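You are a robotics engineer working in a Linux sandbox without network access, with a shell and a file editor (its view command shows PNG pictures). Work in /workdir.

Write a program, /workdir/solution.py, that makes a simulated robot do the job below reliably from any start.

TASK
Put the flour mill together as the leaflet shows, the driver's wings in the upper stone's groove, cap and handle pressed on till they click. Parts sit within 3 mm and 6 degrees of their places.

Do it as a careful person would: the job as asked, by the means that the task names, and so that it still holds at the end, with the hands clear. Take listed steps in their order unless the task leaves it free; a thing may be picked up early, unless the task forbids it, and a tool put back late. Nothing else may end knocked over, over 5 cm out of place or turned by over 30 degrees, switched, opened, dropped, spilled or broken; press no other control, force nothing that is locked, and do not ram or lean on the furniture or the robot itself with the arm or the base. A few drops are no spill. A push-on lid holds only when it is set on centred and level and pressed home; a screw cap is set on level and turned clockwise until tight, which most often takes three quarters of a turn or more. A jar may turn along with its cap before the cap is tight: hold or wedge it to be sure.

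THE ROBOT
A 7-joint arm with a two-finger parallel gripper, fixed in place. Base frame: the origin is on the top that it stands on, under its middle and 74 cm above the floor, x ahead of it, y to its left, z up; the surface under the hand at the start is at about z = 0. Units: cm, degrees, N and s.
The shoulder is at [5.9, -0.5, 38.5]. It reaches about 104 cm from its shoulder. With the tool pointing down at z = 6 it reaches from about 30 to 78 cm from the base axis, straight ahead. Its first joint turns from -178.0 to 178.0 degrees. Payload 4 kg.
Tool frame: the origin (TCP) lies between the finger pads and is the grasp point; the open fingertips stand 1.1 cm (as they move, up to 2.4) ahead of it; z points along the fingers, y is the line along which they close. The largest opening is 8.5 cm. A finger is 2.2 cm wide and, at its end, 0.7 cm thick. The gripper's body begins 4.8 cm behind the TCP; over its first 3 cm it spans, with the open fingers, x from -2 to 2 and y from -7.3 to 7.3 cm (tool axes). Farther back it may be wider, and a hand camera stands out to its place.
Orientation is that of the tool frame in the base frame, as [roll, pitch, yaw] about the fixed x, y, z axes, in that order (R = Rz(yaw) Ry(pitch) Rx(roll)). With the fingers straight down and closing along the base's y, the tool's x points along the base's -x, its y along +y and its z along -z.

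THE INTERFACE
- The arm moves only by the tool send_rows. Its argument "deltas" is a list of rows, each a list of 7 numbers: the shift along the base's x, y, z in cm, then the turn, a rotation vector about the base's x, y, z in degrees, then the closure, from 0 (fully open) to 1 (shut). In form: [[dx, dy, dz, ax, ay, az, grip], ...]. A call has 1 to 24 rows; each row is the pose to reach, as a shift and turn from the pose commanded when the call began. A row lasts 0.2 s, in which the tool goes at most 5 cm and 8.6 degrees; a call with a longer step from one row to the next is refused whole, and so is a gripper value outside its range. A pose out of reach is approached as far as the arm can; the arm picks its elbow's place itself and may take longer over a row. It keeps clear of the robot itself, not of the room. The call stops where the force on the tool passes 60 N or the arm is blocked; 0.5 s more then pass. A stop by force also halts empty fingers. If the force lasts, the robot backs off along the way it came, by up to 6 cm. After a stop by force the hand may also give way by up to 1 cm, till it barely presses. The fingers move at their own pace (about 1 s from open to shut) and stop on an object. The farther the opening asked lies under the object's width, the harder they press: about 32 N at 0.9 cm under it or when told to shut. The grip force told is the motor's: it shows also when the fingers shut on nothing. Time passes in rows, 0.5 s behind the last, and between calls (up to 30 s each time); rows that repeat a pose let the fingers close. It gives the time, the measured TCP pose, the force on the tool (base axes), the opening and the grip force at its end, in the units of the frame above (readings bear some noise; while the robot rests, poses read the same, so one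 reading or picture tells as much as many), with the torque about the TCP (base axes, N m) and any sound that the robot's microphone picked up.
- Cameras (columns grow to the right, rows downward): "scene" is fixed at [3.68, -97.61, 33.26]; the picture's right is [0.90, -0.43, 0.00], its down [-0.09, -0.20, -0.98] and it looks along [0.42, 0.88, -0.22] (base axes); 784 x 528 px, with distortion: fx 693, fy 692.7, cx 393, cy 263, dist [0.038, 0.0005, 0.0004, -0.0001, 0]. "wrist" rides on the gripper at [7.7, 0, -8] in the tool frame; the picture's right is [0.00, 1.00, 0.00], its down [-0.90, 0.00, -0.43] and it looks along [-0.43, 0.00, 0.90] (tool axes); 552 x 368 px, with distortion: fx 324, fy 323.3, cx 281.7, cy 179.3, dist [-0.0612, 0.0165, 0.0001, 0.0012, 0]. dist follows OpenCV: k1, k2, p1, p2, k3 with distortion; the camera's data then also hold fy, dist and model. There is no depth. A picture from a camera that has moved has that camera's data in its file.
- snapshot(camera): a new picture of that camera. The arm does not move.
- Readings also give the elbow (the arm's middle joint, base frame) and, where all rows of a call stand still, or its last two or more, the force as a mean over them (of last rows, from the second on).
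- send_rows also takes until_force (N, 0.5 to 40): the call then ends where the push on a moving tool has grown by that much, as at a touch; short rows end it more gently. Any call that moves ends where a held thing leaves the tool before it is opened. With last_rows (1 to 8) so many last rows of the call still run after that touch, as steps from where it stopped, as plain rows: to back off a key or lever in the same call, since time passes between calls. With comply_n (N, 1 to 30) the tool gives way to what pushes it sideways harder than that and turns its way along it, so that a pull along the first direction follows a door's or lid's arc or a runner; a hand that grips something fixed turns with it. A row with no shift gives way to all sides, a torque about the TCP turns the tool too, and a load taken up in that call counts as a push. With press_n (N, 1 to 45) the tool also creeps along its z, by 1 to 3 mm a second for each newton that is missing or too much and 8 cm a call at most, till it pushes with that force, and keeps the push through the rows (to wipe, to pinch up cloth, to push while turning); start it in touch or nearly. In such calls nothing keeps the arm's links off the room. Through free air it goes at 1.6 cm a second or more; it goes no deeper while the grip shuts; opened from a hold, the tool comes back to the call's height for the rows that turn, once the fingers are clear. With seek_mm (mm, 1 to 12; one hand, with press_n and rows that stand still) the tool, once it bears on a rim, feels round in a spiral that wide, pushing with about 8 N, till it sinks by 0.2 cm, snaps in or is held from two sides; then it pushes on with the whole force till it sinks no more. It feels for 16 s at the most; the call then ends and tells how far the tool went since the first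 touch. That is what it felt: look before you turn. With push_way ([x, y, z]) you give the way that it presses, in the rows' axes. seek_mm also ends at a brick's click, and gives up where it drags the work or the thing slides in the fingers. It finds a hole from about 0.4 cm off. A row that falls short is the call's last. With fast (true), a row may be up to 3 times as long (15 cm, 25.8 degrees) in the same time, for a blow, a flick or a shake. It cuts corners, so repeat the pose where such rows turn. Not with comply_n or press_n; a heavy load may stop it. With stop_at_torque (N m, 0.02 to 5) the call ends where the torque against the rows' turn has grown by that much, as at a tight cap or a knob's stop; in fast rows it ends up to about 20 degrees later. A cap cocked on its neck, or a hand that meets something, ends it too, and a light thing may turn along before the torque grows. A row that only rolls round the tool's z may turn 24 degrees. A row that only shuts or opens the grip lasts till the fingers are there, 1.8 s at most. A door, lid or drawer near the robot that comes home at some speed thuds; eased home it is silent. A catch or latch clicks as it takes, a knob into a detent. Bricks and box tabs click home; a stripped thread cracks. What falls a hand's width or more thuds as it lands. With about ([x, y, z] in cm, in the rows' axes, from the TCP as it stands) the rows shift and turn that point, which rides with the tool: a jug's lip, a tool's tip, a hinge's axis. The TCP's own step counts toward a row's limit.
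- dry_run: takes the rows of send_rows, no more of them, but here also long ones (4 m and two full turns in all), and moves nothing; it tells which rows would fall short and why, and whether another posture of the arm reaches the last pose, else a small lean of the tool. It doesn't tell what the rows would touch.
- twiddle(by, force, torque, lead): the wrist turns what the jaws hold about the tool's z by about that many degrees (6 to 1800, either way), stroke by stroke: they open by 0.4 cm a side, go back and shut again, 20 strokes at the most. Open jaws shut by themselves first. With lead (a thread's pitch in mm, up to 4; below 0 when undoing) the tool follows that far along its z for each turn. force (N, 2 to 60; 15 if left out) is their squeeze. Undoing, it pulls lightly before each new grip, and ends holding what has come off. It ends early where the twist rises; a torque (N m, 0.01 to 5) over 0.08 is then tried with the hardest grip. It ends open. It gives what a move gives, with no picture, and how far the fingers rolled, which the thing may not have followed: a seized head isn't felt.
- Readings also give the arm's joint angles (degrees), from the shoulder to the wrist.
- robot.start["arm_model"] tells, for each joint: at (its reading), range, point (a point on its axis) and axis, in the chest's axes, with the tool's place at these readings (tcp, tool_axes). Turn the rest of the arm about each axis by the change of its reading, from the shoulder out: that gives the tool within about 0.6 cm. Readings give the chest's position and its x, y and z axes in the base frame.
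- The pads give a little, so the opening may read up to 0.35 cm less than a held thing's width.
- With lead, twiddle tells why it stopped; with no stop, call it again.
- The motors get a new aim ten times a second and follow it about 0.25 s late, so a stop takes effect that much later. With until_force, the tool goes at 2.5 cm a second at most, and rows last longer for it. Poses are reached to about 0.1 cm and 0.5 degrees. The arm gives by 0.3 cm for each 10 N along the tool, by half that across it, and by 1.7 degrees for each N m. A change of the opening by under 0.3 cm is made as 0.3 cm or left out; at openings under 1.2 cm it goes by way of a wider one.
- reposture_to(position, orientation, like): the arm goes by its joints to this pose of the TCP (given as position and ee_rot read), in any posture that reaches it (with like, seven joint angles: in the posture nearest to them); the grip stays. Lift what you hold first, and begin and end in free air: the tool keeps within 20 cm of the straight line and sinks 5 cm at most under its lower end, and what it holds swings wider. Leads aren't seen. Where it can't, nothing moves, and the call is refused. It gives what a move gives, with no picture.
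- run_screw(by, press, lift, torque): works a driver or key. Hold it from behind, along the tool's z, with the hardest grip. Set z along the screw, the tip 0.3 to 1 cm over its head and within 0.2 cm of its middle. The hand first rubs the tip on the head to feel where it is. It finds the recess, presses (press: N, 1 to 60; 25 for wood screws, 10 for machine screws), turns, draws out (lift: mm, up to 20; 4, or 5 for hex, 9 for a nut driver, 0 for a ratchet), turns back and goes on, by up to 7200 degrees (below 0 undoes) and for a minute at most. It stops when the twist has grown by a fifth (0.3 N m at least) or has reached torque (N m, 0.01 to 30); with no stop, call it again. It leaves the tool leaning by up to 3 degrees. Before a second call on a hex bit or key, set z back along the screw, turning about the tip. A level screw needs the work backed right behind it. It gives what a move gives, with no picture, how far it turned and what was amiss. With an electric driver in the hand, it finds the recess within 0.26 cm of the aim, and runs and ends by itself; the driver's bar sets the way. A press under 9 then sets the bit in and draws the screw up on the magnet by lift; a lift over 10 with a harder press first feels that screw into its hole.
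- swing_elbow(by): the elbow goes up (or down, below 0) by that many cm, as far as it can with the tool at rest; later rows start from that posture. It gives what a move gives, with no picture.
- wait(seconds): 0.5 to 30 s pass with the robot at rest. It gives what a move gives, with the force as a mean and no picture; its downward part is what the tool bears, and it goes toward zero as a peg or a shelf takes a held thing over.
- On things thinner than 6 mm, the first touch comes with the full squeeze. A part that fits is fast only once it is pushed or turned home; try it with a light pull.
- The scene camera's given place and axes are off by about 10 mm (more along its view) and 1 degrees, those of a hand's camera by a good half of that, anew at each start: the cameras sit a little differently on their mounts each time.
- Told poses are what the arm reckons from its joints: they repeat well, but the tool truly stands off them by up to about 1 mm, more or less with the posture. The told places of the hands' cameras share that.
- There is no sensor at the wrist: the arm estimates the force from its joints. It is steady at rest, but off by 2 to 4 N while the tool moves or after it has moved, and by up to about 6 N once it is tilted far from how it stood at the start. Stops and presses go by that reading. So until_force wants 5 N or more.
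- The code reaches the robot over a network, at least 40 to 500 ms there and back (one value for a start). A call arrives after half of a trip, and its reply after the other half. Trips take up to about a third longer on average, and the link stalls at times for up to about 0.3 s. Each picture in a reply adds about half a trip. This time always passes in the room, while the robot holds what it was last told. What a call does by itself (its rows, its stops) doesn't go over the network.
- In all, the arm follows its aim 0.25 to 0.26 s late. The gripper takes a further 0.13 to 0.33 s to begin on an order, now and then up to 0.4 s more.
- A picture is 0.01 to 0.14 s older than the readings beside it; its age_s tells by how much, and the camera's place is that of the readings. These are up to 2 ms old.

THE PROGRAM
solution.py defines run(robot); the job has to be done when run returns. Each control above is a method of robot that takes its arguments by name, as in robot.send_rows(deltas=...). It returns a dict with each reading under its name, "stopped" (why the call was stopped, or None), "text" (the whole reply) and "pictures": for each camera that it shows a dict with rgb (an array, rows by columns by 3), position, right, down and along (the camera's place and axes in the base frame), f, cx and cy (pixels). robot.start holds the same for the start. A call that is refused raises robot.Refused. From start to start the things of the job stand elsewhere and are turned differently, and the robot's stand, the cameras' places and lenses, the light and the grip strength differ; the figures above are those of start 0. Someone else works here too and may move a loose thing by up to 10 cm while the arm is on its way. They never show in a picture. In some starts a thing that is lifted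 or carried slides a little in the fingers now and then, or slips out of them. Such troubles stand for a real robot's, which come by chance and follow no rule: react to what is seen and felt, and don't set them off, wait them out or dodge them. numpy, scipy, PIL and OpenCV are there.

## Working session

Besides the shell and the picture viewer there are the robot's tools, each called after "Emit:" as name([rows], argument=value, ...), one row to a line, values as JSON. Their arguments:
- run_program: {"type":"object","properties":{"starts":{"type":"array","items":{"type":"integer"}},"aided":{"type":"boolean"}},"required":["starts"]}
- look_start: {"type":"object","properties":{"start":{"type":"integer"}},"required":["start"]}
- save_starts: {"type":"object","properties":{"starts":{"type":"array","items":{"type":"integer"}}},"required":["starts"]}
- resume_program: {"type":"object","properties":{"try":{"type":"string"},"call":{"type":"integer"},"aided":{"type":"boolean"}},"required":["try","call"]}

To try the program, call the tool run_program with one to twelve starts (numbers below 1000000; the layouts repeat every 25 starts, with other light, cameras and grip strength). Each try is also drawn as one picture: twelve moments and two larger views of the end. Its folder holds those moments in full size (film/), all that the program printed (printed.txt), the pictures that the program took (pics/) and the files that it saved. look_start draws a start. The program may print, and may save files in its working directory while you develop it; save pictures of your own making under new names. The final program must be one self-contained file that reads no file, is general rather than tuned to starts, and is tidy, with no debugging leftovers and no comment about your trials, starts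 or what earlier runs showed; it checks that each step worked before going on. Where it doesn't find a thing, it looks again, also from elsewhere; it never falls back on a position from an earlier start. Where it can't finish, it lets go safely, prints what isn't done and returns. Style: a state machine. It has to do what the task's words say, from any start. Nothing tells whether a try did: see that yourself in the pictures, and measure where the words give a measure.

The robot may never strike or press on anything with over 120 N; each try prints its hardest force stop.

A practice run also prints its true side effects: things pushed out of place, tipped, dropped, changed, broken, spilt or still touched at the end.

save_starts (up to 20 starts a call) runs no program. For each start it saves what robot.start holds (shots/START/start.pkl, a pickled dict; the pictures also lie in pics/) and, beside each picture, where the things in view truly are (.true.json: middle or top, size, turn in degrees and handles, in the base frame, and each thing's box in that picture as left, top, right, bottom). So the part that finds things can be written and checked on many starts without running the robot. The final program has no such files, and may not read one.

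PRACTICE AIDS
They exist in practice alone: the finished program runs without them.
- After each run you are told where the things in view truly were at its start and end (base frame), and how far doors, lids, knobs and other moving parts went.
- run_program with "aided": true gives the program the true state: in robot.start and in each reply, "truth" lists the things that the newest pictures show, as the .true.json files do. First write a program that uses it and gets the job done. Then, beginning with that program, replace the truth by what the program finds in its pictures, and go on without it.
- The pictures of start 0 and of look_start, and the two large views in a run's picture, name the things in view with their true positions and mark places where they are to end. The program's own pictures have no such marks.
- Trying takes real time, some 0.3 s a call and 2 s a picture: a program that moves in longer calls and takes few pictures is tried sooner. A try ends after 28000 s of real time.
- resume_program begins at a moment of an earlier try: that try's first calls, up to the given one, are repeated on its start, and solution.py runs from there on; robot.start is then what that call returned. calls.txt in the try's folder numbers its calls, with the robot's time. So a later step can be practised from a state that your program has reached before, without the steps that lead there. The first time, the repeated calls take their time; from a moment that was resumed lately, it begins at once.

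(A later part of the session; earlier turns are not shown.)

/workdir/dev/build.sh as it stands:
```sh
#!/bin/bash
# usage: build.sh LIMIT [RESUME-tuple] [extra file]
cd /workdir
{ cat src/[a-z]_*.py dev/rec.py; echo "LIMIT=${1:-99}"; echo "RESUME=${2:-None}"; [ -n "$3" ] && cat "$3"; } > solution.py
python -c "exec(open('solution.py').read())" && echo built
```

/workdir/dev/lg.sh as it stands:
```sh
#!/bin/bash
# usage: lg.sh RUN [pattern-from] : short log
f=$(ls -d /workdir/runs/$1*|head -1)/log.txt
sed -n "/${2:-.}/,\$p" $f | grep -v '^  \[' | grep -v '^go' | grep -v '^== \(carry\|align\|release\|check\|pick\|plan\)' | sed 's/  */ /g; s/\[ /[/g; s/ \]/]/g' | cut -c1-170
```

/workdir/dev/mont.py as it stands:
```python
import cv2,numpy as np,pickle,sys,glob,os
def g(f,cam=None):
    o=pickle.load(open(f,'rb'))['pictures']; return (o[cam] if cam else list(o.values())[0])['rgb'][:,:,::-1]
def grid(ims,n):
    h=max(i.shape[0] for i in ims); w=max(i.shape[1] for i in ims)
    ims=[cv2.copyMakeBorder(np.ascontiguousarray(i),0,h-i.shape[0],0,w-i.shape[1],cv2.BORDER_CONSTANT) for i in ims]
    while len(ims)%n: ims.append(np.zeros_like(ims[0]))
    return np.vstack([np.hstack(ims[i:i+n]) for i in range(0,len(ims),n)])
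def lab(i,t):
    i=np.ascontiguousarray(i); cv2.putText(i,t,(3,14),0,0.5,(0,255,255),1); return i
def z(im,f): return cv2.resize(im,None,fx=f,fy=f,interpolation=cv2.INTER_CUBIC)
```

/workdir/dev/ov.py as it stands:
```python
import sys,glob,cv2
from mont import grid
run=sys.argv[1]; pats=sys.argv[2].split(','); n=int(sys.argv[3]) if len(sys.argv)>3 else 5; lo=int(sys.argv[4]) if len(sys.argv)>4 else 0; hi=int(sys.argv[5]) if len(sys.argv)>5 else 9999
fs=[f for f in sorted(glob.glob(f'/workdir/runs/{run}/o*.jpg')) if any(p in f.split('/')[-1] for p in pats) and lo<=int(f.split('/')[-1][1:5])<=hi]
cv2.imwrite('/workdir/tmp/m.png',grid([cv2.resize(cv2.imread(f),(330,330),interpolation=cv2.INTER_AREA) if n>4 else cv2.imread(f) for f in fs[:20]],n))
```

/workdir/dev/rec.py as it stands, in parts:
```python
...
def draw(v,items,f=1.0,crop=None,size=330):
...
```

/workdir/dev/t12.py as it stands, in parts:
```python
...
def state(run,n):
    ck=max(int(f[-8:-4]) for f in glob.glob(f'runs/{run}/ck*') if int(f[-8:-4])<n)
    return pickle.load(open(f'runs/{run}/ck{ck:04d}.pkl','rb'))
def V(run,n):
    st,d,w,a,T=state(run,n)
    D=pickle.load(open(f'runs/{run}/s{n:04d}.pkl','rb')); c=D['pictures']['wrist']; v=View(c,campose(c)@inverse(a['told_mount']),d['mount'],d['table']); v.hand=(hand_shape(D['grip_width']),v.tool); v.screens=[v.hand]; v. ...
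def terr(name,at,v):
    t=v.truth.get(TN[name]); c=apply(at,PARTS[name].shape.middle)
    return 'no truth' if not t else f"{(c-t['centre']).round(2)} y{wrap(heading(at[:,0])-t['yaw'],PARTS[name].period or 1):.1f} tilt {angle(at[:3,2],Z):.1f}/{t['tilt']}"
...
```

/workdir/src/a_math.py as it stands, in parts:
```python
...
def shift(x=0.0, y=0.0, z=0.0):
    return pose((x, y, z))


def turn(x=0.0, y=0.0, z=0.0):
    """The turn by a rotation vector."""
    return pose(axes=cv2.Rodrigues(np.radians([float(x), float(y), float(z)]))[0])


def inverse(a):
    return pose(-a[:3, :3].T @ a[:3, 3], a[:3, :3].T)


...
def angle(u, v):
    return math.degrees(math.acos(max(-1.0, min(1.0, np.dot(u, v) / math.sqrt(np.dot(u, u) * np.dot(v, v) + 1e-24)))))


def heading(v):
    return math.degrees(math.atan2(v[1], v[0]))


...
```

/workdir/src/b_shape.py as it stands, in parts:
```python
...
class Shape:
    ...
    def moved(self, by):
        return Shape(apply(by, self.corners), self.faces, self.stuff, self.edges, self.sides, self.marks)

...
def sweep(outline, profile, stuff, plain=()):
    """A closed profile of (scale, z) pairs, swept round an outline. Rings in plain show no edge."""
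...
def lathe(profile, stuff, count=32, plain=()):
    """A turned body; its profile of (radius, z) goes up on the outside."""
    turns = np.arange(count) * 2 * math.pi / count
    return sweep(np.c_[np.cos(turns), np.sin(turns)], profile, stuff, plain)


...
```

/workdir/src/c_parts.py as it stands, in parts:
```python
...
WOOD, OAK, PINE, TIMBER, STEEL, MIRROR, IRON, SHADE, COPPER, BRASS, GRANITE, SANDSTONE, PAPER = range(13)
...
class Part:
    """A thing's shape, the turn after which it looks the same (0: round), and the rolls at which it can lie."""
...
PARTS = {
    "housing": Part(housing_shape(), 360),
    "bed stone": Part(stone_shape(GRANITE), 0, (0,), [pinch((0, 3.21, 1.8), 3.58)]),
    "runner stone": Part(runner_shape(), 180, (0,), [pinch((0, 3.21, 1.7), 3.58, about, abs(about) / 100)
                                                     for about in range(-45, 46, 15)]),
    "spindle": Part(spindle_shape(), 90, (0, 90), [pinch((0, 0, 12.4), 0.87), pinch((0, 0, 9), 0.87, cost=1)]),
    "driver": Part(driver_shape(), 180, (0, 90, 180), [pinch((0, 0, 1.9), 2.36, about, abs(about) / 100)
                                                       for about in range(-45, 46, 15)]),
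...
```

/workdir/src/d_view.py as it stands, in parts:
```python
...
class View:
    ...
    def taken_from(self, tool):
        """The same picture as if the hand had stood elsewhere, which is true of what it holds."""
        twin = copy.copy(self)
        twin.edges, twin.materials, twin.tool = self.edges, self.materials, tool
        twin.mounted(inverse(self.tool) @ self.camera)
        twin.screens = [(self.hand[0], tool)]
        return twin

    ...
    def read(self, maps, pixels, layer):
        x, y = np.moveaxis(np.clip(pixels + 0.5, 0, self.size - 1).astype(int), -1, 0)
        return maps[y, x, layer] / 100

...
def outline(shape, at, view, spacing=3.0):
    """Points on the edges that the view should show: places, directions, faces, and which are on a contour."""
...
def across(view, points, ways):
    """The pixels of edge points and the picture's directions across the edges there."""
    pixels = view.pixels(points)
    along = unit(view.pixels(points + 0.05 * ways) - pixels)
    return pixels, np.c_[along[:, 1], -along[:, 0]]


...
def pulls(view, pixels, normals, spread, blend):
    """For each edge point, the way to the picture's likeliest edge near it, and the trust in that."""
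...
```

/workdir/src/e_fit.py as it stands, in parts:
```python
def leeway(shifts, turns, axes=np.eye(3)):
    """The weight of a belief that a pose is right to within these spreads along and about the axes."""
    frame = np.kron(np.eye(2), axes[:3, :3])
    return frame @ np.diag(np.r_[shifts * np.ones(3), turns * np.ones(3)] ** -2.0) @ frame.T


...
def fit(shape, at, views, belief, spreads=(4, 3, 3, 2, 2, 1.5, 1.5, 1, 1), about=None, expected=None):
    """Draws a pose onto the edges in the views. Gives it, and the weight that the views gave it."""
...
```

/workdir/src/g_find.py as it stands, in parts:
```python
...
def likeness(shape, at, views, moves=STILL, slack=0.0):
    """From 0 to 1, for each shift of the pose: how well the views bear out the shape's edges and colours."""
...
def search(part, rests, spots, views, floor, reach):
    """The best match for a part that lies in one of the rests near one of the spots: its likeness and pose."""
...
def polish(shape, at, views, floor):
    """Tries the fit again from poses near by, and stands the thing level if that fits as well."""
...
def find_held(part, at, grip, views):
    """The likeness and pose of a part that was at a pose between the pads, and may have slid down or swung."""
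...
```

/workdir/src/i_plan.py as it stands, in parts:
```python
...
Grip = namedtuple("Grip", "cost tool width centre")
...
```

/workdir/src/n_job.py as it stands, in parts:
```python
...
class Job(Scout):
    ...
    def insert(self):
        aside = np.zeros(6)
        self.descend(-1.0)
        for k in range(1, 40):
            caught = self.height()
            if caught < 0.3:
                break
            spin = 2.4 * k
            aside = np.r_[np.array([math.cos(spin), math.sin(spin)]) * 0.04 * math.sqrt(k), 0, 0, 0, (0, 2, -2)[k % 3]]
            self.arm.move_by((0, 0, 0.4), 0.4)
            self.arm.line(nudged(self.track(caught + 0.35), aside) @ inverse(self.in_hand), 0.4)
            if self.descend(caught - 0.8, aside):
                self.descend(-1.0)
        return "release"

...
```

```bash
cd /workdir && dev/lg.sh 015; python dev/ov.py 015_start2 held,check,pick,guide,measure 5
```

```text
spindle [0. 0. 4.01 -0.14 -0.04 0.34] at [52.71 -10.93 11.87] yaw 50.0 tilt 0.1 ERR [0.11 -0.03 0.07] y0.0 t0
check [0.4] [0. 0. 4.01 -0.14 -0.04 0.34] at [52.71 -10.93 11.87] yaw 50.0 tilt 0.1 ERR [0.11 -0.03 0.07] y0.0 t0
== locate driver
measure driver 0.61 at [67.58 -0.33 2.36] yaw 45.2 tilt 0.0 ERR [0.08 0.07 0.16] y0.2 t0
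plan 0.6 [0.61 0. 3.59] 0.25 [-0.71 61.15 4.74 14.37 -13.91 45.92] 4.36 2.85 [-13.83 47.71 13.5 17.91 -8.92 63.52] 4.36 True
before pick [0.53] [-0.04 -0.01 0.01 0.02 -0.03 0.06]
gripped 2.33 2.36 [0.1 -0.01 0.03]
held 0.43 [-0.06 -0.1 0.01 0.26 -0.46 -0.07] at [52.68 -11.01 24.11] yaw -129.9 tilt 0.5 ERR [-0.02 -0.01 0.21] y0.1 t0
held 0.49 [-0. -0.01 -0.02 0.12 -0.03 -0.01] at [52.66 -10.88 22.17] yaw -129.9 tilt 0.3 ERR [0.06 0.02 0.17] y0.1 t0
guide [0.] [0. 0. 0. 0. 0. 0.] at [52.71 -10.93 11.87] yaw 50.0 tilt 0.1 ERR [0.11 -0.03 0.07] y0.0 t0
== insert driver
 descend False 0.33 [0. 0. 0. 0. 0. 0.] [1.6 -0.9 0.8] 0
 descend False 0.32 [-0.03 0.03 0. 0. 0. 2.] [0. -0.1 -0.8] 0
 descend False 0.3 [0. -0.06 0. 0. 0. -2.] [-0.3 -1.6 -0.3] 0
 descend False 0.31 [0.04 0.05 0. 0. 0. 0.] [1.2 -0.8 -0.3] 0
 descend False 0.31 [-0.08 -0.01 0. 0. 0. 2.] [0.1 -0.4 0.4] 0
 descend False 0.3 [0.08 -0.05 0. 0. 0. -2.] [-0.2 -1.5 1.2] 0
 descend False 0.28 [-0.03 0.09 0. 0. 0. 0.] [0.8 -1.8 1.1] 0
spindle [0. 0. 4.03 -0.16 0.42 1.21] at [52.74 -10.88 11.89] yaw 50.9 tilt 0.4 ERR [0.04 0.02 0.09] y-0.1 t0
check [0.38] [0.08 0.03 9.82 -0.03 -0.98 -177.27] at [52.75 -10.84 11.14] yaw -127.6 tilt 0.6 ERR [0.05 0.06 0.14] y0.4 t1
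== locate spring
```

View /workdir/tmp/m.png

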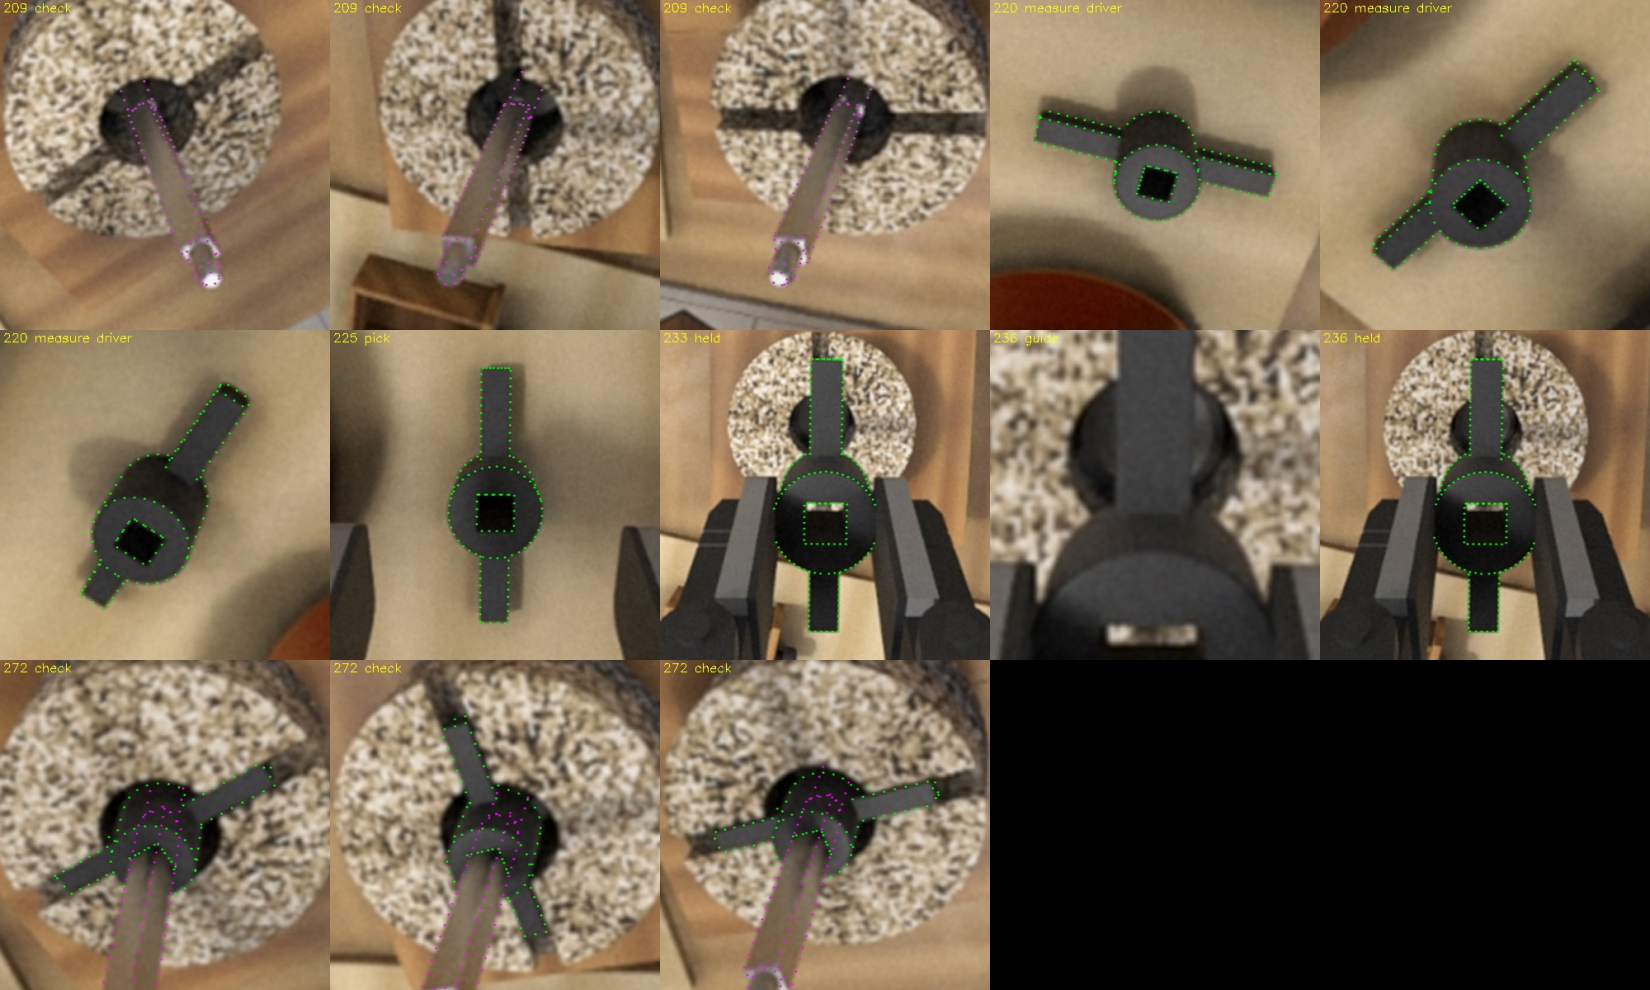

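```bash
cd /workdir && sed -i 's/for k in range(1, 40):/for k in range(1, 6):/; s/if caught < 0.3:/if caught < 0.35:/' src/n_job.py && sed -i 's/\[pinch((0, 0, 1.9), 2.36/[pinch((0, 0, 2.1), 2.36/' src/c_parts.py && ls runs/015_start2/ck* | tail -1; tail -2 runs/015_start2/calls.txt | cut -c1-150; dev/build.sh 9 "('015_start2',272)"
```

```text
runs/015_start2/ck0272.pkl
271 598.4 s wait
272 598.4 s snapshot
built
```

Emit:
resume_program(try="015_start2", call=272, aided=true)

```text
start 2: the program ran to its end; ended at 1139 s after 241 calls; force stops 0; side effects: none; picture: runs/016_start2/film.png
truly, at the start (base frame, cm): flour mill housing middle [53.6, -11.7, 3.5], turned 49.0 degrees; bed stone middle [48.0, -32.6, 2.1], turned -168.0 degrees; runner stone middle [29.7, -42.8, 2.1], turned -53.0 degrees; wooden hoop middle [16.5, -22.4, 3.4], turned -32.0 degrees; flour drawer middle [36.0, -20.3, 2.9], turned 37.0 degrees; spindle middle [67.5, 19.4, 8.8], turned 45.0 degrees; winged driver middle [67.5, -0.4, 2.2], turned 45.0 degrees; short spring middle [78.1, 6.0, 2.6], turned 117.0 degrees; hopper middle [60.8, 7.8, 3.3], turned 45.0 degrees; bearing bar middle [73.8, -4.0, 1.9], turned 45.0 degrees; mill crank middle [81.1, 11.6, 2.5], turned 147.0 degrees; crank handle middle [71.2, 10.2, 2.2], turned 46.0 degrees; spindle cap middle [87.5, 4.8, 2.0], turned 24.0 degrees; millstone board middle [33.9, -29.9, 0.5], turned 37.0 degrees; flour mill leaflet middle [34.0, 11.5, 13.3], turned 43.0 degrees; hopper board middle [71.1, 7.4, 1.9], turned 45.0 degrees
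truly, at the end (base frame, cm): flour mill housing middle [53.6, -11.8, 3.5], turned 49.0 degrees; bed stone middle [52.7, -11.0, 7.3], turned 59.0 degrees; runner stone middle [52.3, -11.6, 9.5], turned -131.0 degrees; wooden hoop middle [16.4, -25.5, 3.4], turned -24.0 degrees; flour drawer middle [36.0, -20.3, 2.9], turned 37.0 degrees; spindle middle [52.8, -11.0, 11.8], turned -45.0 degrees; winged driver middle [52.8, -11.0, 11.0], turned 48.0 degrees; short spring middle [52.8, -11.2, 13.8], turned 85.0 degrees; hopper middle [52.8, -11.0, 12.9], turned 18.0 degrees; bearing bar middle [73.7, -4.0, 1.9], turned 45.0 degrees; mill crank middle [55.8, -8.3, 16.7], turned 45.0 degrees; crank handle middle [71.0, 10.4, 2.2], turned 111.0 degrees; spindle cap middle [87.5, 4.8, 2.0], turned 24.0 degrees; hopper board middle [71.1, 7.4, 1.9], turned 45.0 degrees; flour mill leaflet middle [34.0, 11.5, 13.3], turned 43.0 degrees
```

```bash
cd /workdir && dev/lg.sh 016; python dev/ov.py 016_start2 held,check 5
```

```text
== locate spring
measure spring 0.47 at [78.33 6. 2.57] yaw 6.1 tilt 0.0 ERR [0.23 -0. -0.03] y0.0 t0
plan 0.15 [0.75 0. 3.51] 0.56 [4.16 72.4 4.5 29.22 -6.8 -103.1] 4.08 0.73 [-13.98 47.65 15.81 26.9 -13.3 -116.33] 4.08 True
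before pick [0.28] [-0. 0.04 0.01 0. -0.02 0.01]
gripped 2.04 2.08 [-0.01 -0.08 0.02]
held 0.41 [0.14 0.2 0.13 4.23 -3.67 -0.] at [52.94 -10.59 24.58] yaw -128.9 tilt 5.8 ERR [0.34 0.41 -0.02] y0.0 t4
held 0.47 [0. 0.03 -0.01 -0.24 0.35 0.01] at [52.74 -10.8 22.46] yaw -128.9 tilt 0.7 ERR [0.34 0.4 -0.14] y0.0 t-3
guide [0.42] [0.04 0.05 0.01 -0.17 0.14 0.08] at [52.77 -10.85 11.9] yaw 51.0 tilt 0.7 ERR [0.07 0.05 0.1] y1.0 t-0
== insert spring
 descend False 6.0 [0. 0. 0. 0. 0. 0.] [0.9 -0.5 -0.9] 0
 descend False 6.0 [-0.03 0.03 0. 0. 0. 2.] [0.4 -2.2 0.] 0
 descend True 5.2 [0. -0.06 0. 0. 0. -2.] [1.2 -0.5 -1.3] 0
 descend False -0.1 [0. 0. 0. 0. 0. 0.] [2.2 -0.1 0.5] 0
spindle [0. -0. 4.05 0.33 -1.3 2.67] at [52.65 -11.1 11.9] yaw 52.4 tilt 1.4 ERR [0.05 0. 0.1] y0.4 t-1
check [0.42] [-0.07 -0.03 12.01 3.1 0.28 -177.34] at [52.67 -11.05 13.69] yaw -127.7 tilt 2.0 ERR [0.17 0.15 -0.11] y0.0 t2
== locate hoop
measure hoop 0.6 at [16.54 -22.4 3.6] yaw 1.2 tilt 7.5 ERR [0.04 -0. 0.2] y0.0 t1
plan 1.5 [0.71 5.56 7.14] 0.13 [-53.48 26.29 8.45 8.1 11.33 -19.91] 2.58 2.62 [-7.12 50.13 13.45 6.25 19. -18.19] 1.88 True
before pick [0.48] [0. -0.03 0.01 -0.06 -0.03 -0.03]
gripped 0.55 0.58 [0.02 -0.11 0.05]
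held 0.07 [0.2 -0.09 -0.07 0.17 -0.02 0.01] at [52.95 -10.95 25.5] yaw -25.2 tilt 0.1 ERR [36.55 14.55 22.1] y0.0 t-7 ***
held 0.08 [-0. 0. -0.04 -0.41 0.19 0.01] at [52.78 -10.92 23.61] yaw -25.2 tilt 0.4 ERR [36.38 14.58 20.21] y0.0 t-7 ***
guide [0.12] [0.05 -0. -0. -0. 0. -0.06] at [53.73 -11.75 3.61] yaw 49.6 tilt 0.0 ERR [0.13 0.05 0.11] y0.6 t0
== insert hoop
 descend True -0.95 [0. 0. 0. 0. 0. 0.] [1.8 -0.4 -1.5] 0
spindle [-0.03 0.04 4.07 0.75 -1.31 2.55] at [52.69 -11.14 11.92] yaw 52.2 tilt 1.5 ERR [0.09 -0.04 0.12] y1.2 t-0
check [0.17] [-0.09 0.1 4.96 0.95 0.82 -74.98] at [52.69 -10.98 7.77] yaw -25.3 tilt 1.2 ERR [36.29 14.52 4.37] y0.0 t-6 ***
== locate hopper
measure hopper 0.63 at [60.88 7.79 3.45] yaw 0.1 tilt 0.0 ERR [0.08 -0.01 0.15] y0.0 t0
plan 0.6 [0. 4.78 6.16] 0.0 [12.9 56.29 7.31 -0. -0. -12.76] 2.44 0.04 [-7.72 49.27 17.27 0.01 0. -17.64] 1.74 True
before pick [0.54] [0.02 0.03 0.02 -0.03 -0.04 0.]
gripped 0.43 0.44 [0.1 -0.04 0.02]
held 0.51 [-0.14 0.04 0.09 1.06 -0.77 0.02] at [52.72 -10.98 25.17] yaw -25.2 tilt 1.4 ERR [0.12 0.02 0.17] y0.0 t0
held 0.58 [-0.01 -0. -0.01 0.09 -0.02 0.] at [52.76 -11.04 23.17] yaw -25.2 tilt 0.1 ERR [0.06 0.06 0.17] y0.0 t0
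guide [0.15] [-0.04 0.02 -0. -0. -0. -0.] at [52.66 -10.95 7.77] yaw -25.3 tilt 1.2 ERR [36.26 14.55 4.37] y0.0 t-6 ***
== insert hopper
 descend False -0.33 [0. 0. 0. 0. 0. 0.] [2.4 1.5 -2.7] 0
spindle [-0.02 0.04 4.07 0.75 -1.32 1.87] at [52.69 -11.14 11.93] yaw 51.5 tilt 1.5 ERR [0.09 -0.04 0.13] y0.5 t-0
check [0.6] [-0.1 -0.06 10.63 -0.14 -0.06 -74.81] at [52.75 -11.05 13.04] yaw -25.2 tilt 0.1 ERR [0.05 0.05 0.14] y0.0 t0
== locate bar
measure bar 0.64 at [73.84 -4.01 2.01] yaw 45.3 tilt 0.0 ERR [0.04 -0.01 0.11] y0.3 t0
plan 0.6 [0. 0. 3.3] 0.0 [-3.38 67.95 4.46 0. -0. 48.72] 4.2 0.34 [-13.17 48.04 18.31 0.01 0. 62.8] 4.2 True
before pick [0.54] [-0.05 -0. -0.01 0.03 -0.04 -0.07]
gripped 2.21 2.2 [0.05 0.05 -0.02]
held 0.11 [-0.01 -0.01 -1.63 0.04 -0.06 -1.49] at [52.71 -11.28 22.11] yaw 50.0 tilt 0.1 ERR [-20.99 -7.28 20.21] y5.0 t0 ***
held 0.17 [0.02 0.03 -0.03 0.66 -0.57 0.36] at [52.72 -11.23 21.75] yaw 51.8 tilt 0.9 ERR [-20.98 -7.23 19.85] y6.8 t1 ***
guide [0.] [0. 0. 0. 0. 0. 0.] at [52.69 -11.14 11.93] yaw 51.5 tilt 1.5 ERR [0.09 -0.04 0.13] y0.5 t-0
== insert bar
 descend False 1.92 [0. 0. 0. 0. 0. 0.] [2.4 -2.2 0.2] 0
 descend False 1.94 [-0.03 0.03 0. 0. 0. 2.] [2.3 0.1 0.7] 0
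 descend False 1.95 [0. -0.06 0. 0. 0. -2.] [1.2 -1. -0.4] 0
 descend False 1.94 [0.04 0.05 0. 0. 0. 0.] [1.1 -0.7 -1.] 0
 descend False 1.94 [-0.08 -0.01 0. 0. 0. 2.] [1.4 -1.9 -0.7] 0
 descend False 1.95 [0.08 -0.05 0. 0. 0. -2.] [1.6 -1.8 -0.4] 0
spindle [-0.02 0.04 4.07 0.57 -0.57 1.31] at [52.74 -11.04 11.93] yaw 50.9 tilt 0.8 ERR [0.04 -0.04 0.13] y0.9 t-0
check [0.15] [-0.08 -0.21 16.96 1.11 1.51 -5.1] at [52.91 -11.13 17.93] yaw 44.6 tilt 1.9 ERR [-20.79 -7.13 16.03] y-0.4 t2 ***
== locate crank
measure crank 0.53 at [81.21 11.64 2.61] yaw 147.0 tilt 0.0 ERR [0.11 0.04 0.11] y0.0 t0
plan 3.5 [8.2 0.36 3.94] 0.08 [10.78 72.79 5.1 7.22 -6.92 46.23] 2.78 0.13 [-4.92 52. 20.65 -5.79 -8.15 -35.44] 2.08 True
before pick [0.45] [-0.02 -0.04 0.01 -0. -0.02 -0.01]
gripped 0.79 0.78 [0.06 0. 0.04]
held 0.43 [-0.11 0.07 0.01 -0.39 0.07 0.47] at [55.36 -8.03 24.37] yaw 51.4 tilt 0.4 ERR [0.06 0.07 0.17] y0.4 t0
held 0.51 [-0.2 0.16 -0.01 -0.5 -0.45 1.83] at [55.18 -7.99 22.32] yaw 52.7 tilt 0.7 ERR [-0.02 0.11 0.22] y2.7 t-0
guide [0.04] [-0.04 0.03 0. -0.09 -0.14 -0.01] at [52.72 -11.03 11.93] yaw 50.9 tilt 0.7 ERR [0.02 -0.03 0.13] y0.9 t-0
== insert crank
 descend False -0.25 [0. 0. 0. 0. 0. 0.] [3.1 -1.9 -1.1] 0
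spindle [-0.02 0.04 4.07 1.25 0.02 1.17] at [52.86 -11.04 11.93] yaw 50.8 tilt 1.3 ERR [0.06 -0.04 0.13] y5.8 t0
check [0.4] [-0.07 -0.19 16.25 1.24 2.52 -5.11] at [55.8 -8.28 17.63] yaw 44.5 tilt 2.8 ERR [0. 0.02 0.93] y-0.5 t-0 ***
== locate cap
```

```bash
cd /workdir; for p in 'pick hoop' 'pick bar'; do grep -A16 "== $p" runs/016_start2/log.txt | cut -c1-260; echo; done
```

```text
== pick hoop
go [-54.15  26.18  13.44   7.97  11.42 -19.24] over 13.44 1
  [334]  24x[0.34,-2.38,-2.37,-5.0,-5.53,-96.73,0.0] p=[21.26,-20.1,14.57] F=[1.3,-0.5,-0.1] w=8.52 q=[-51,29,3,133,-5,27,32]  
  [335]  15x[0.09,-1.16,-1.13,3.97,4.31,-45.97,0.0] p=[21.38,-21.24,13.43] F=[2.3,0.4,0.5] w=8.52 q=[-55,34,10,129,-22,32,11]  
  [336]  3x[0.0,0.0,0.0,0.0,0.0,0.0,0.7] p=[21.38,-21.24,13.42] F=[2.3,0.4,0.5] w=2.64 q=[-55,34,10,130,-22,32,11]  ['mean force: [2.3,0.45,0.5]']
  [337] wait seconds=0.5 p=[21.37,-21.24,13.42] F=[2.3,0.4,0.5] w=2.64 q=[-55,34,10,130,-22,32,11]  ['mean force: [2.32,0.41,0.49]']
  [338] snap
before pick [0.48] [ 0.   -0.03  0.01 -0.06 -0.03 -0.03]
  [339]  3x[0.1,0.01,-2.46,-0.02,0.09,-0.11,0.7] p=[21.39,-21.21,10.99] F=[3.2,-0.3,-0.9] w=2.59 q=[-56,38,8,130,-24,28,13]  
  [340]  7x[0.16,0.05,-2.49,0.0,0.0,0.0,0.7] until_force=9 p=[21.54,-21.24,8.43] F=[0.4,0.0,-0.6] w=2.64 q=[-58,42,5,130,-26,23,15]  
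  [341]  3x[0.0,0.0,0.0,0.0,0.0,0.0,1.0] p=[21.53,-21.18,8.5] F=[1.3,0.1,0.8] w=0.55 q=[-58,42,5,130,-26,23,15]  ['mean force: [1.28,0.06,0.15]']
gripped 0.55 0.58 [ 0.02 -0.11  0.05]
  [342]  11x[-0.37,-0.11,5.99,0.0,0.0,0.0,1.0] p=[21.23,-21.28,14.51] F=[0.4,1.1,-1.2] w=0.0 q=[-54,32,11,129,-21,34,10] stopped in row 11: the held thing left the tool; the commanded pose is now the measured one ['stopped in row 11: the held thing left the to
== carry hoop
go [ -7.12  50.13  30.1    6.25  19.   -18.19] over 20.51 3
  [343]  4x[0.0,0.0,6.0,-0.0,0.0,-0.0,1.0] p=[21.2,-21.32,20.55] F=[1.1,-0.3,-1.6] w=0.0 q=[-51,23,15,126,-16,46,5]  
  [344]  24x[28.3,11.37,8.44,2.42,6.39,42.67,1.0] p=[49.48,-9.88,28.9] F=[2.6,0.6,-1.0] w=0.0 q=[-16,38,1,77,-6,83,-12]  

== pick bar
go [-3.38 67.95  9.46  0.   -0.   48.72] over 9.46 1
  [426]  17x[1.38,-2.78,-6.42,0.21,0.04,-71.21,0.0] p=[73.77,-4.08,9.42] F=[2.7,1.3,0.0] w=8.52 q=[-6,70,-7,45,7,66,46]  
  [427]  3x[0.0,0.0,0.0,0.0,0.0,0.0,0.51] p=[73.78,-4.09,9.45] F=[2.5,1.4,-0.1] w=4.24 q=[-6,70,-7,45,7,66,46]  ['mean force: [2.5,1.32,-0.07]']
  [428] wait seconds=0.5 p=[73.78,-4.09,9.45] F=[2.5,1.3,-0.1] w=4.24 q=[-6,70,-7,45,7,66,46]  ['mean force: [2.46,1.33,-0.06]']
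  [429] snap
before pick [0.54] [-0.05 -0.   -0.01  0.03 -0.04 -0.07]
  [430]  3x[-0.06,-0.0,-2.5,0.01,-0.09,-0.18,0.51] p=[73.68,-4.03,6.95] F=[2.2,-1.7,-1.4] w=4.24 q=[-6,71,-7,46,7,63,46]  
  [431]  7x[-0.0,0.0,-2.5,0.0,0.0,0.0,0.51] until_force=9 p=[73.71,-4.03,4.4] F=[2.4,0.1,-0.8] w=4.24 q=[-6,74,-6,46,7,61,45]  
  [432]  3x[0.0,0.0,0.0,0.0,0.0,0.0,1.0] p=[73.71,-4.02,4.44] F=[2.6,0.7,-0.5] w=2.21 q=[-6,74,-6,46,7,61,45]  ['mean force: [2.35,0.36,-0.94]']
gripped 2.21 2.2 [ 0.05  0.05 -0.02]
  [433]  11x[0.0,-0.0,6.0,0.0,0.0,0.0,1.0] p=[73.77,-4.03,6.94] F=[1.9,-0.7,-0.5] w=0.0 q=[-6,71,-7,46,7,63,46] stopped in row 5: the held thing left the tool; the commanded pose is now the measured one ['stopped in row 5: the held thing left the tool; the com
== carry bar
go [-13.72  47.99  26.19   0.01   0.    65.22] over 9.94 3
  [434]  2x[0.0,0.0,3.0,-0.0,0.0,0.0,1.0] p=[73.77,-4.05,9.89] F=[3.0,-1.7,-0.5] w=0.0 q=[-6,69,-7,46,7,66,46]  
  [435]  22x[-21.15,-7.35,16.25,-0.01,0.28,6.5,1.0] p=[52.61,-11.4,26.2] F=[2.0,-0.6,-0.7] w=0.0 q=[-21,32,-11,92,7,57,59]  
== align bar
```

View /workdir/tmp/m.png

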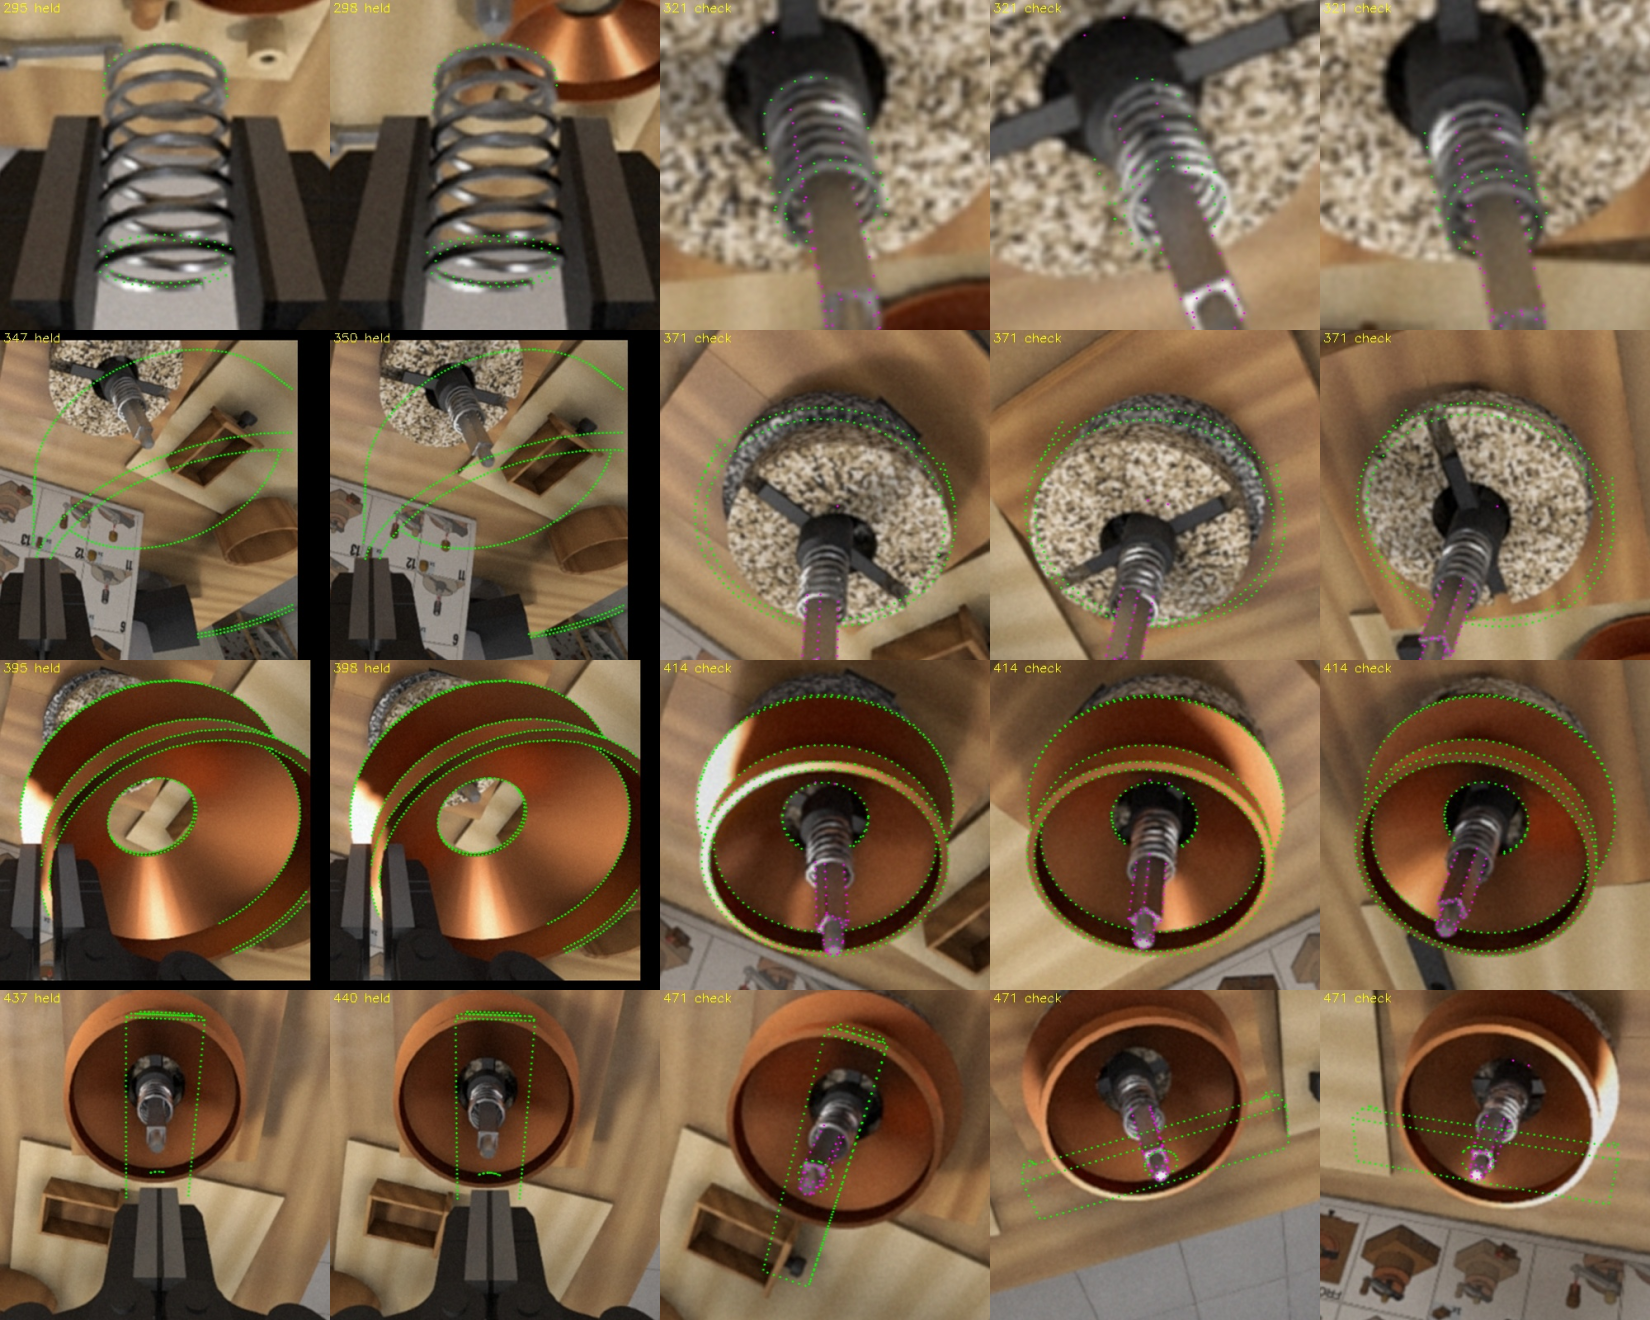

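```bash
cd /workdir
ls runs/016_start2/s02* runs/016_start2/s03[0-2]*; cat > tmp/a.py <<'E'
import sys; sys.path.insert(0,'dev')
exec(open('dev/t12.py').read().split("if __name__")[0])
run='016_start2'; ns=[int(f[-8:-4]) for f in sorted(glob.glob(f'runs/{run}/s02*'))]
vs=[V(run,n) for n in ns]; sh=PARTS['spring'].shape; at=shift(78.18,6.05,1.12)
ims=[draw(v,[(sh,at)],crop=0,size=500) for v in vs[:4]]
st,d,w,a,T=state(run,ns[-1])
ims+=[draw(v,[(sh,v.tool@inverse(Grip(*d['grip'][2]).tool))],crop=0,size=500) for v in vs[4:]]
cv2.imwrite('tmp/m.png',grid(ims,3))
E
python tmp/a.py
```

```text
runs/016_start2/s0275.pkl
runs/016_start2/s0279.pkl
runs/016_start2/s0282.pkl
runs/016_start2/s0288.pkl
runs/016_start2/s0295.pkl
runs/016_start2/s0298.pkl
runs/016_start2/s0314.pkl
runs/016_start2/s0317.pkl
runs/016_start2/s0321.pkl
runs/016_start2/s0324.pkl
runs/016_start2/s0328.pkl
```

View /workdir/tmp/m.png

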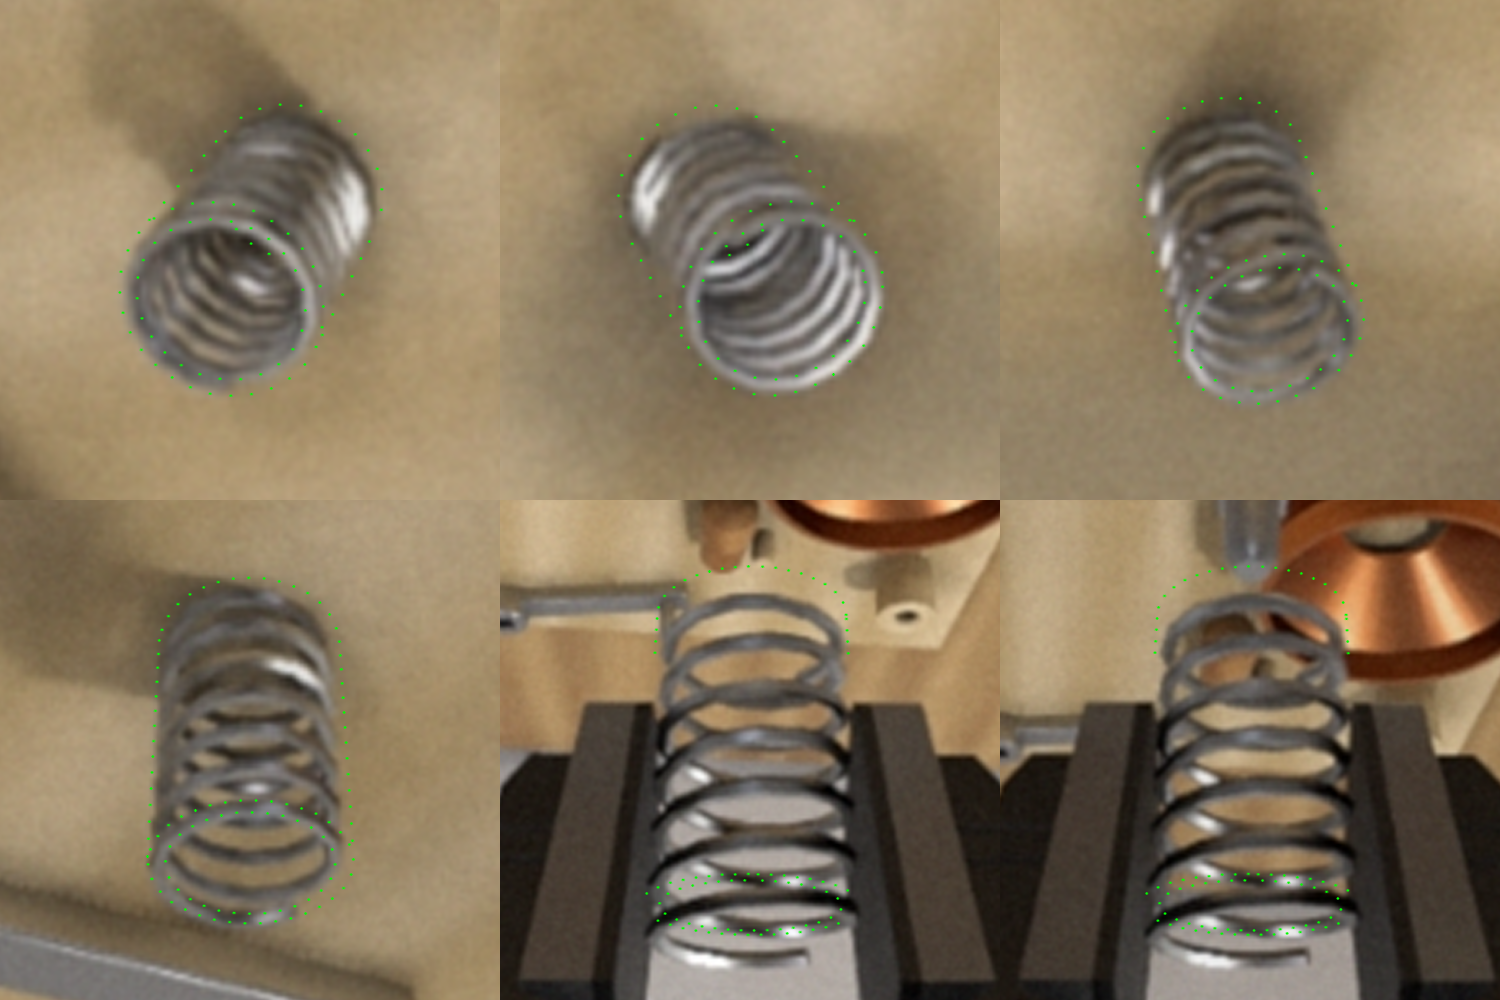

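```bash
cd /workdir && cat > tmp/a.py <<'E'
import sys; sys.path.insert(0,'dev')
exec(open('dev/t12.py').read().split("if __name__")[0])
run='016_start2'; vs=[V(run,n) for n in (275,279,282,288)]; hv=[V(run,n) for n in (295,298)]
def helix(R,w,turns,H,hand):
    n=int(turns*16)+1; t=np.linspace(0,turns*2*np.pi,n); a=np.arange(6)*np.pi/3
    s=sweep(np.c_[np.cos(t),np.sin(t)],[(R+w*np.cos(k),w*np.sin(k)) for k in a],STEEL,plain=range(6))
    z=np.linspace(w,H-w,n); s.corners.reshape(6,n,3)[:,:,2]+=z if hand>0 else z[::-1]
    return s.moved(np.eye(4))
at0=shift(78.18,6.05,1.12); best=[]
for hand in (1,-1):
  for turns in (6,6.5,7,7.5):
    sh=helix(0.9,0.08,turns,3.2,hand)
    r=[fit(sh,at0@turn(z=y),vs,leeway(0.1,(0.3,0.3,20)),(1.5,1,1,1))[0] for y in range(0,360,40)]; sc=[np.mean([pulls(v,*across(v,*outline(sh,a,v)[:2]),0.7,1)[1].mean() for v in vs]) for a in r]; k=np.argmax(sc)
    print(hand,turns,round(sc[k],3),round(np.median(sc),3),r[k][:3,3].round(2),round(heading(r[k][:,0])),likeness(sh,r[k],vs)); best.append((sc[k],sh,r[k]))
_,sh,at=max(best,key=lambda b:b[0])
ims=[draw(v,[(sh,at)],crop=0,size=500) for v in vs[1:]]
st,d,w,a,T=state(run,298); grip=Grip(*d['grip'][2]); fl=lambda p,m:np.full(len(p),1.1)
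for r,lo,hi in ((1.04,0,3.15),(0.97,0,3.15),(0.97,0.15,3.05),(0.97,0.25,3.0),(1.0,0.2,3.1)):
    P=Part(lathe([(r-0.16,lo),(r,lo),(r,hi),(r-0.16,hi)],STEEL,24),0,(0,90)); out=[]
    for sub in ([0,1,2],[1,2,3],[0,2,3]):
        v3=[vs[k] for k in sub]; s,A=search(P,P.rests,[at0[:2,3]],v3,fl,1.5); s,A=polish(P.shape,A,v3,fl); out.append((round(s,2),(A[:3,3]-at0[:3,3]).round(2).tolist(),round(angle(A[:3,2],Z))))
    print(r,lo,hi,out)
    last=hv[-1]; s,A=find_held(P,last.tool@inverse(grip.tool),grip,[v.taken_from(last.tool) for v in hv]); print('   held',round(s,2),terr('spring',last.tool@inverse(grip.tool),last),'->',terr('spring',A,last))
cv2.imwrite('tmp/m.png',grid(ims,3))
E
python tmp/a.py
```

```text
1 6 0.39 0.339 [78.2   6.05  1.1 ] -120 [0.3]
1 6.5 0.339 0.328 [78.2   6.04  1.12] 122 [0.29]
1 7 0.346 0.332 [78.2   6.05  1.11] 161 [0.25]
1 7.5 0.342 0.332 [78.2   6.05  1.11] 160 [0.27]
-1 6 0.348 0.33 [78.21  6.05  1.11] 40 [0.26]
-1 6.5 0.338 0.322 [78.19  6.04  1.11] 163 [0.26]
-1 7 0.344 0.326 [78.2   6.05  1.11] 2 [0.26]
-1 7.5 0.341 0.327 [78.2   6.05  1.12] -120 [0.27]
1.04 0 3.15 [(np.float64(0.49), [0.12, -0.04, -0.16], 0), (np.float64(0.44), [0.18, -0.02, -0.04], 0), (np.float64(0.43), [0.03, 0.2, -0.07], 0)]
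   held 0.42 [ 0.14  0.09 -0.21] y0.0 tilt 5.8/4 -> [ 0.35  0.4  -0.14] y0.0 tilt 0.5/4
0.97 0 3.15 [(np.float64(0.56), [0.02, -0.02, 0.03], 0), (np.float64(0.58), [0.04, -0.02, 0.06], 0), (np.float64(0.54), [0.04, -0.0, 0.04], 0)]
   held 0.44 [ 0.14  0.09 -0.21] y0.0 tilt 5.8/4 -> [ 0.23  0.22 -0.01] y0.0 tilt 10.9/4
0.97 0.15 3.05 [(np.float64(0.57), [0.01, -0.02, 0.1], 0), (np.float64(0.55), [0.04, -0.02, 0.12], 0), (np.float64(0.55), [0.03, -0.02, 0.11], 0)]
   held 0.39 [ 0.14  0.09 -0.21] y0.0 tilt 5.8/4 -> [ 0.21  0.17 -0.18] y0.0 tilt 5.3/4
0.97 0.25 3.0 [(np.float64(0.53), [0.0, -0.01, 0.16], 0), (np.float64(0.51), [0.04, -0.04, -0.01], 0), (np.float64(0.51), [0.03, -0.01, 0.14], 0)]
   held 0.41 [ 0.14  0.09 -0.21] y0.0 tilt 5.8/4 -> [ 0.15  0.11 -0.18] y0.0 tilt 6.0/4
1.0 0.2 3.1 [(np.float64(0.53), [0.04, -0.03, 0.01], 0), (np.float64(0.54), [0.04, -0.03, 0.05], 0), (np.float64(0.47), [0.04, 0.04, 0.02], 0)]
   held 0.41 [ 0.14  0.09 -0.21] y0.0 tilt 5.8/4 -> [ 0.06 -0.    0.08] y0.0 tilt 5.6/4
```

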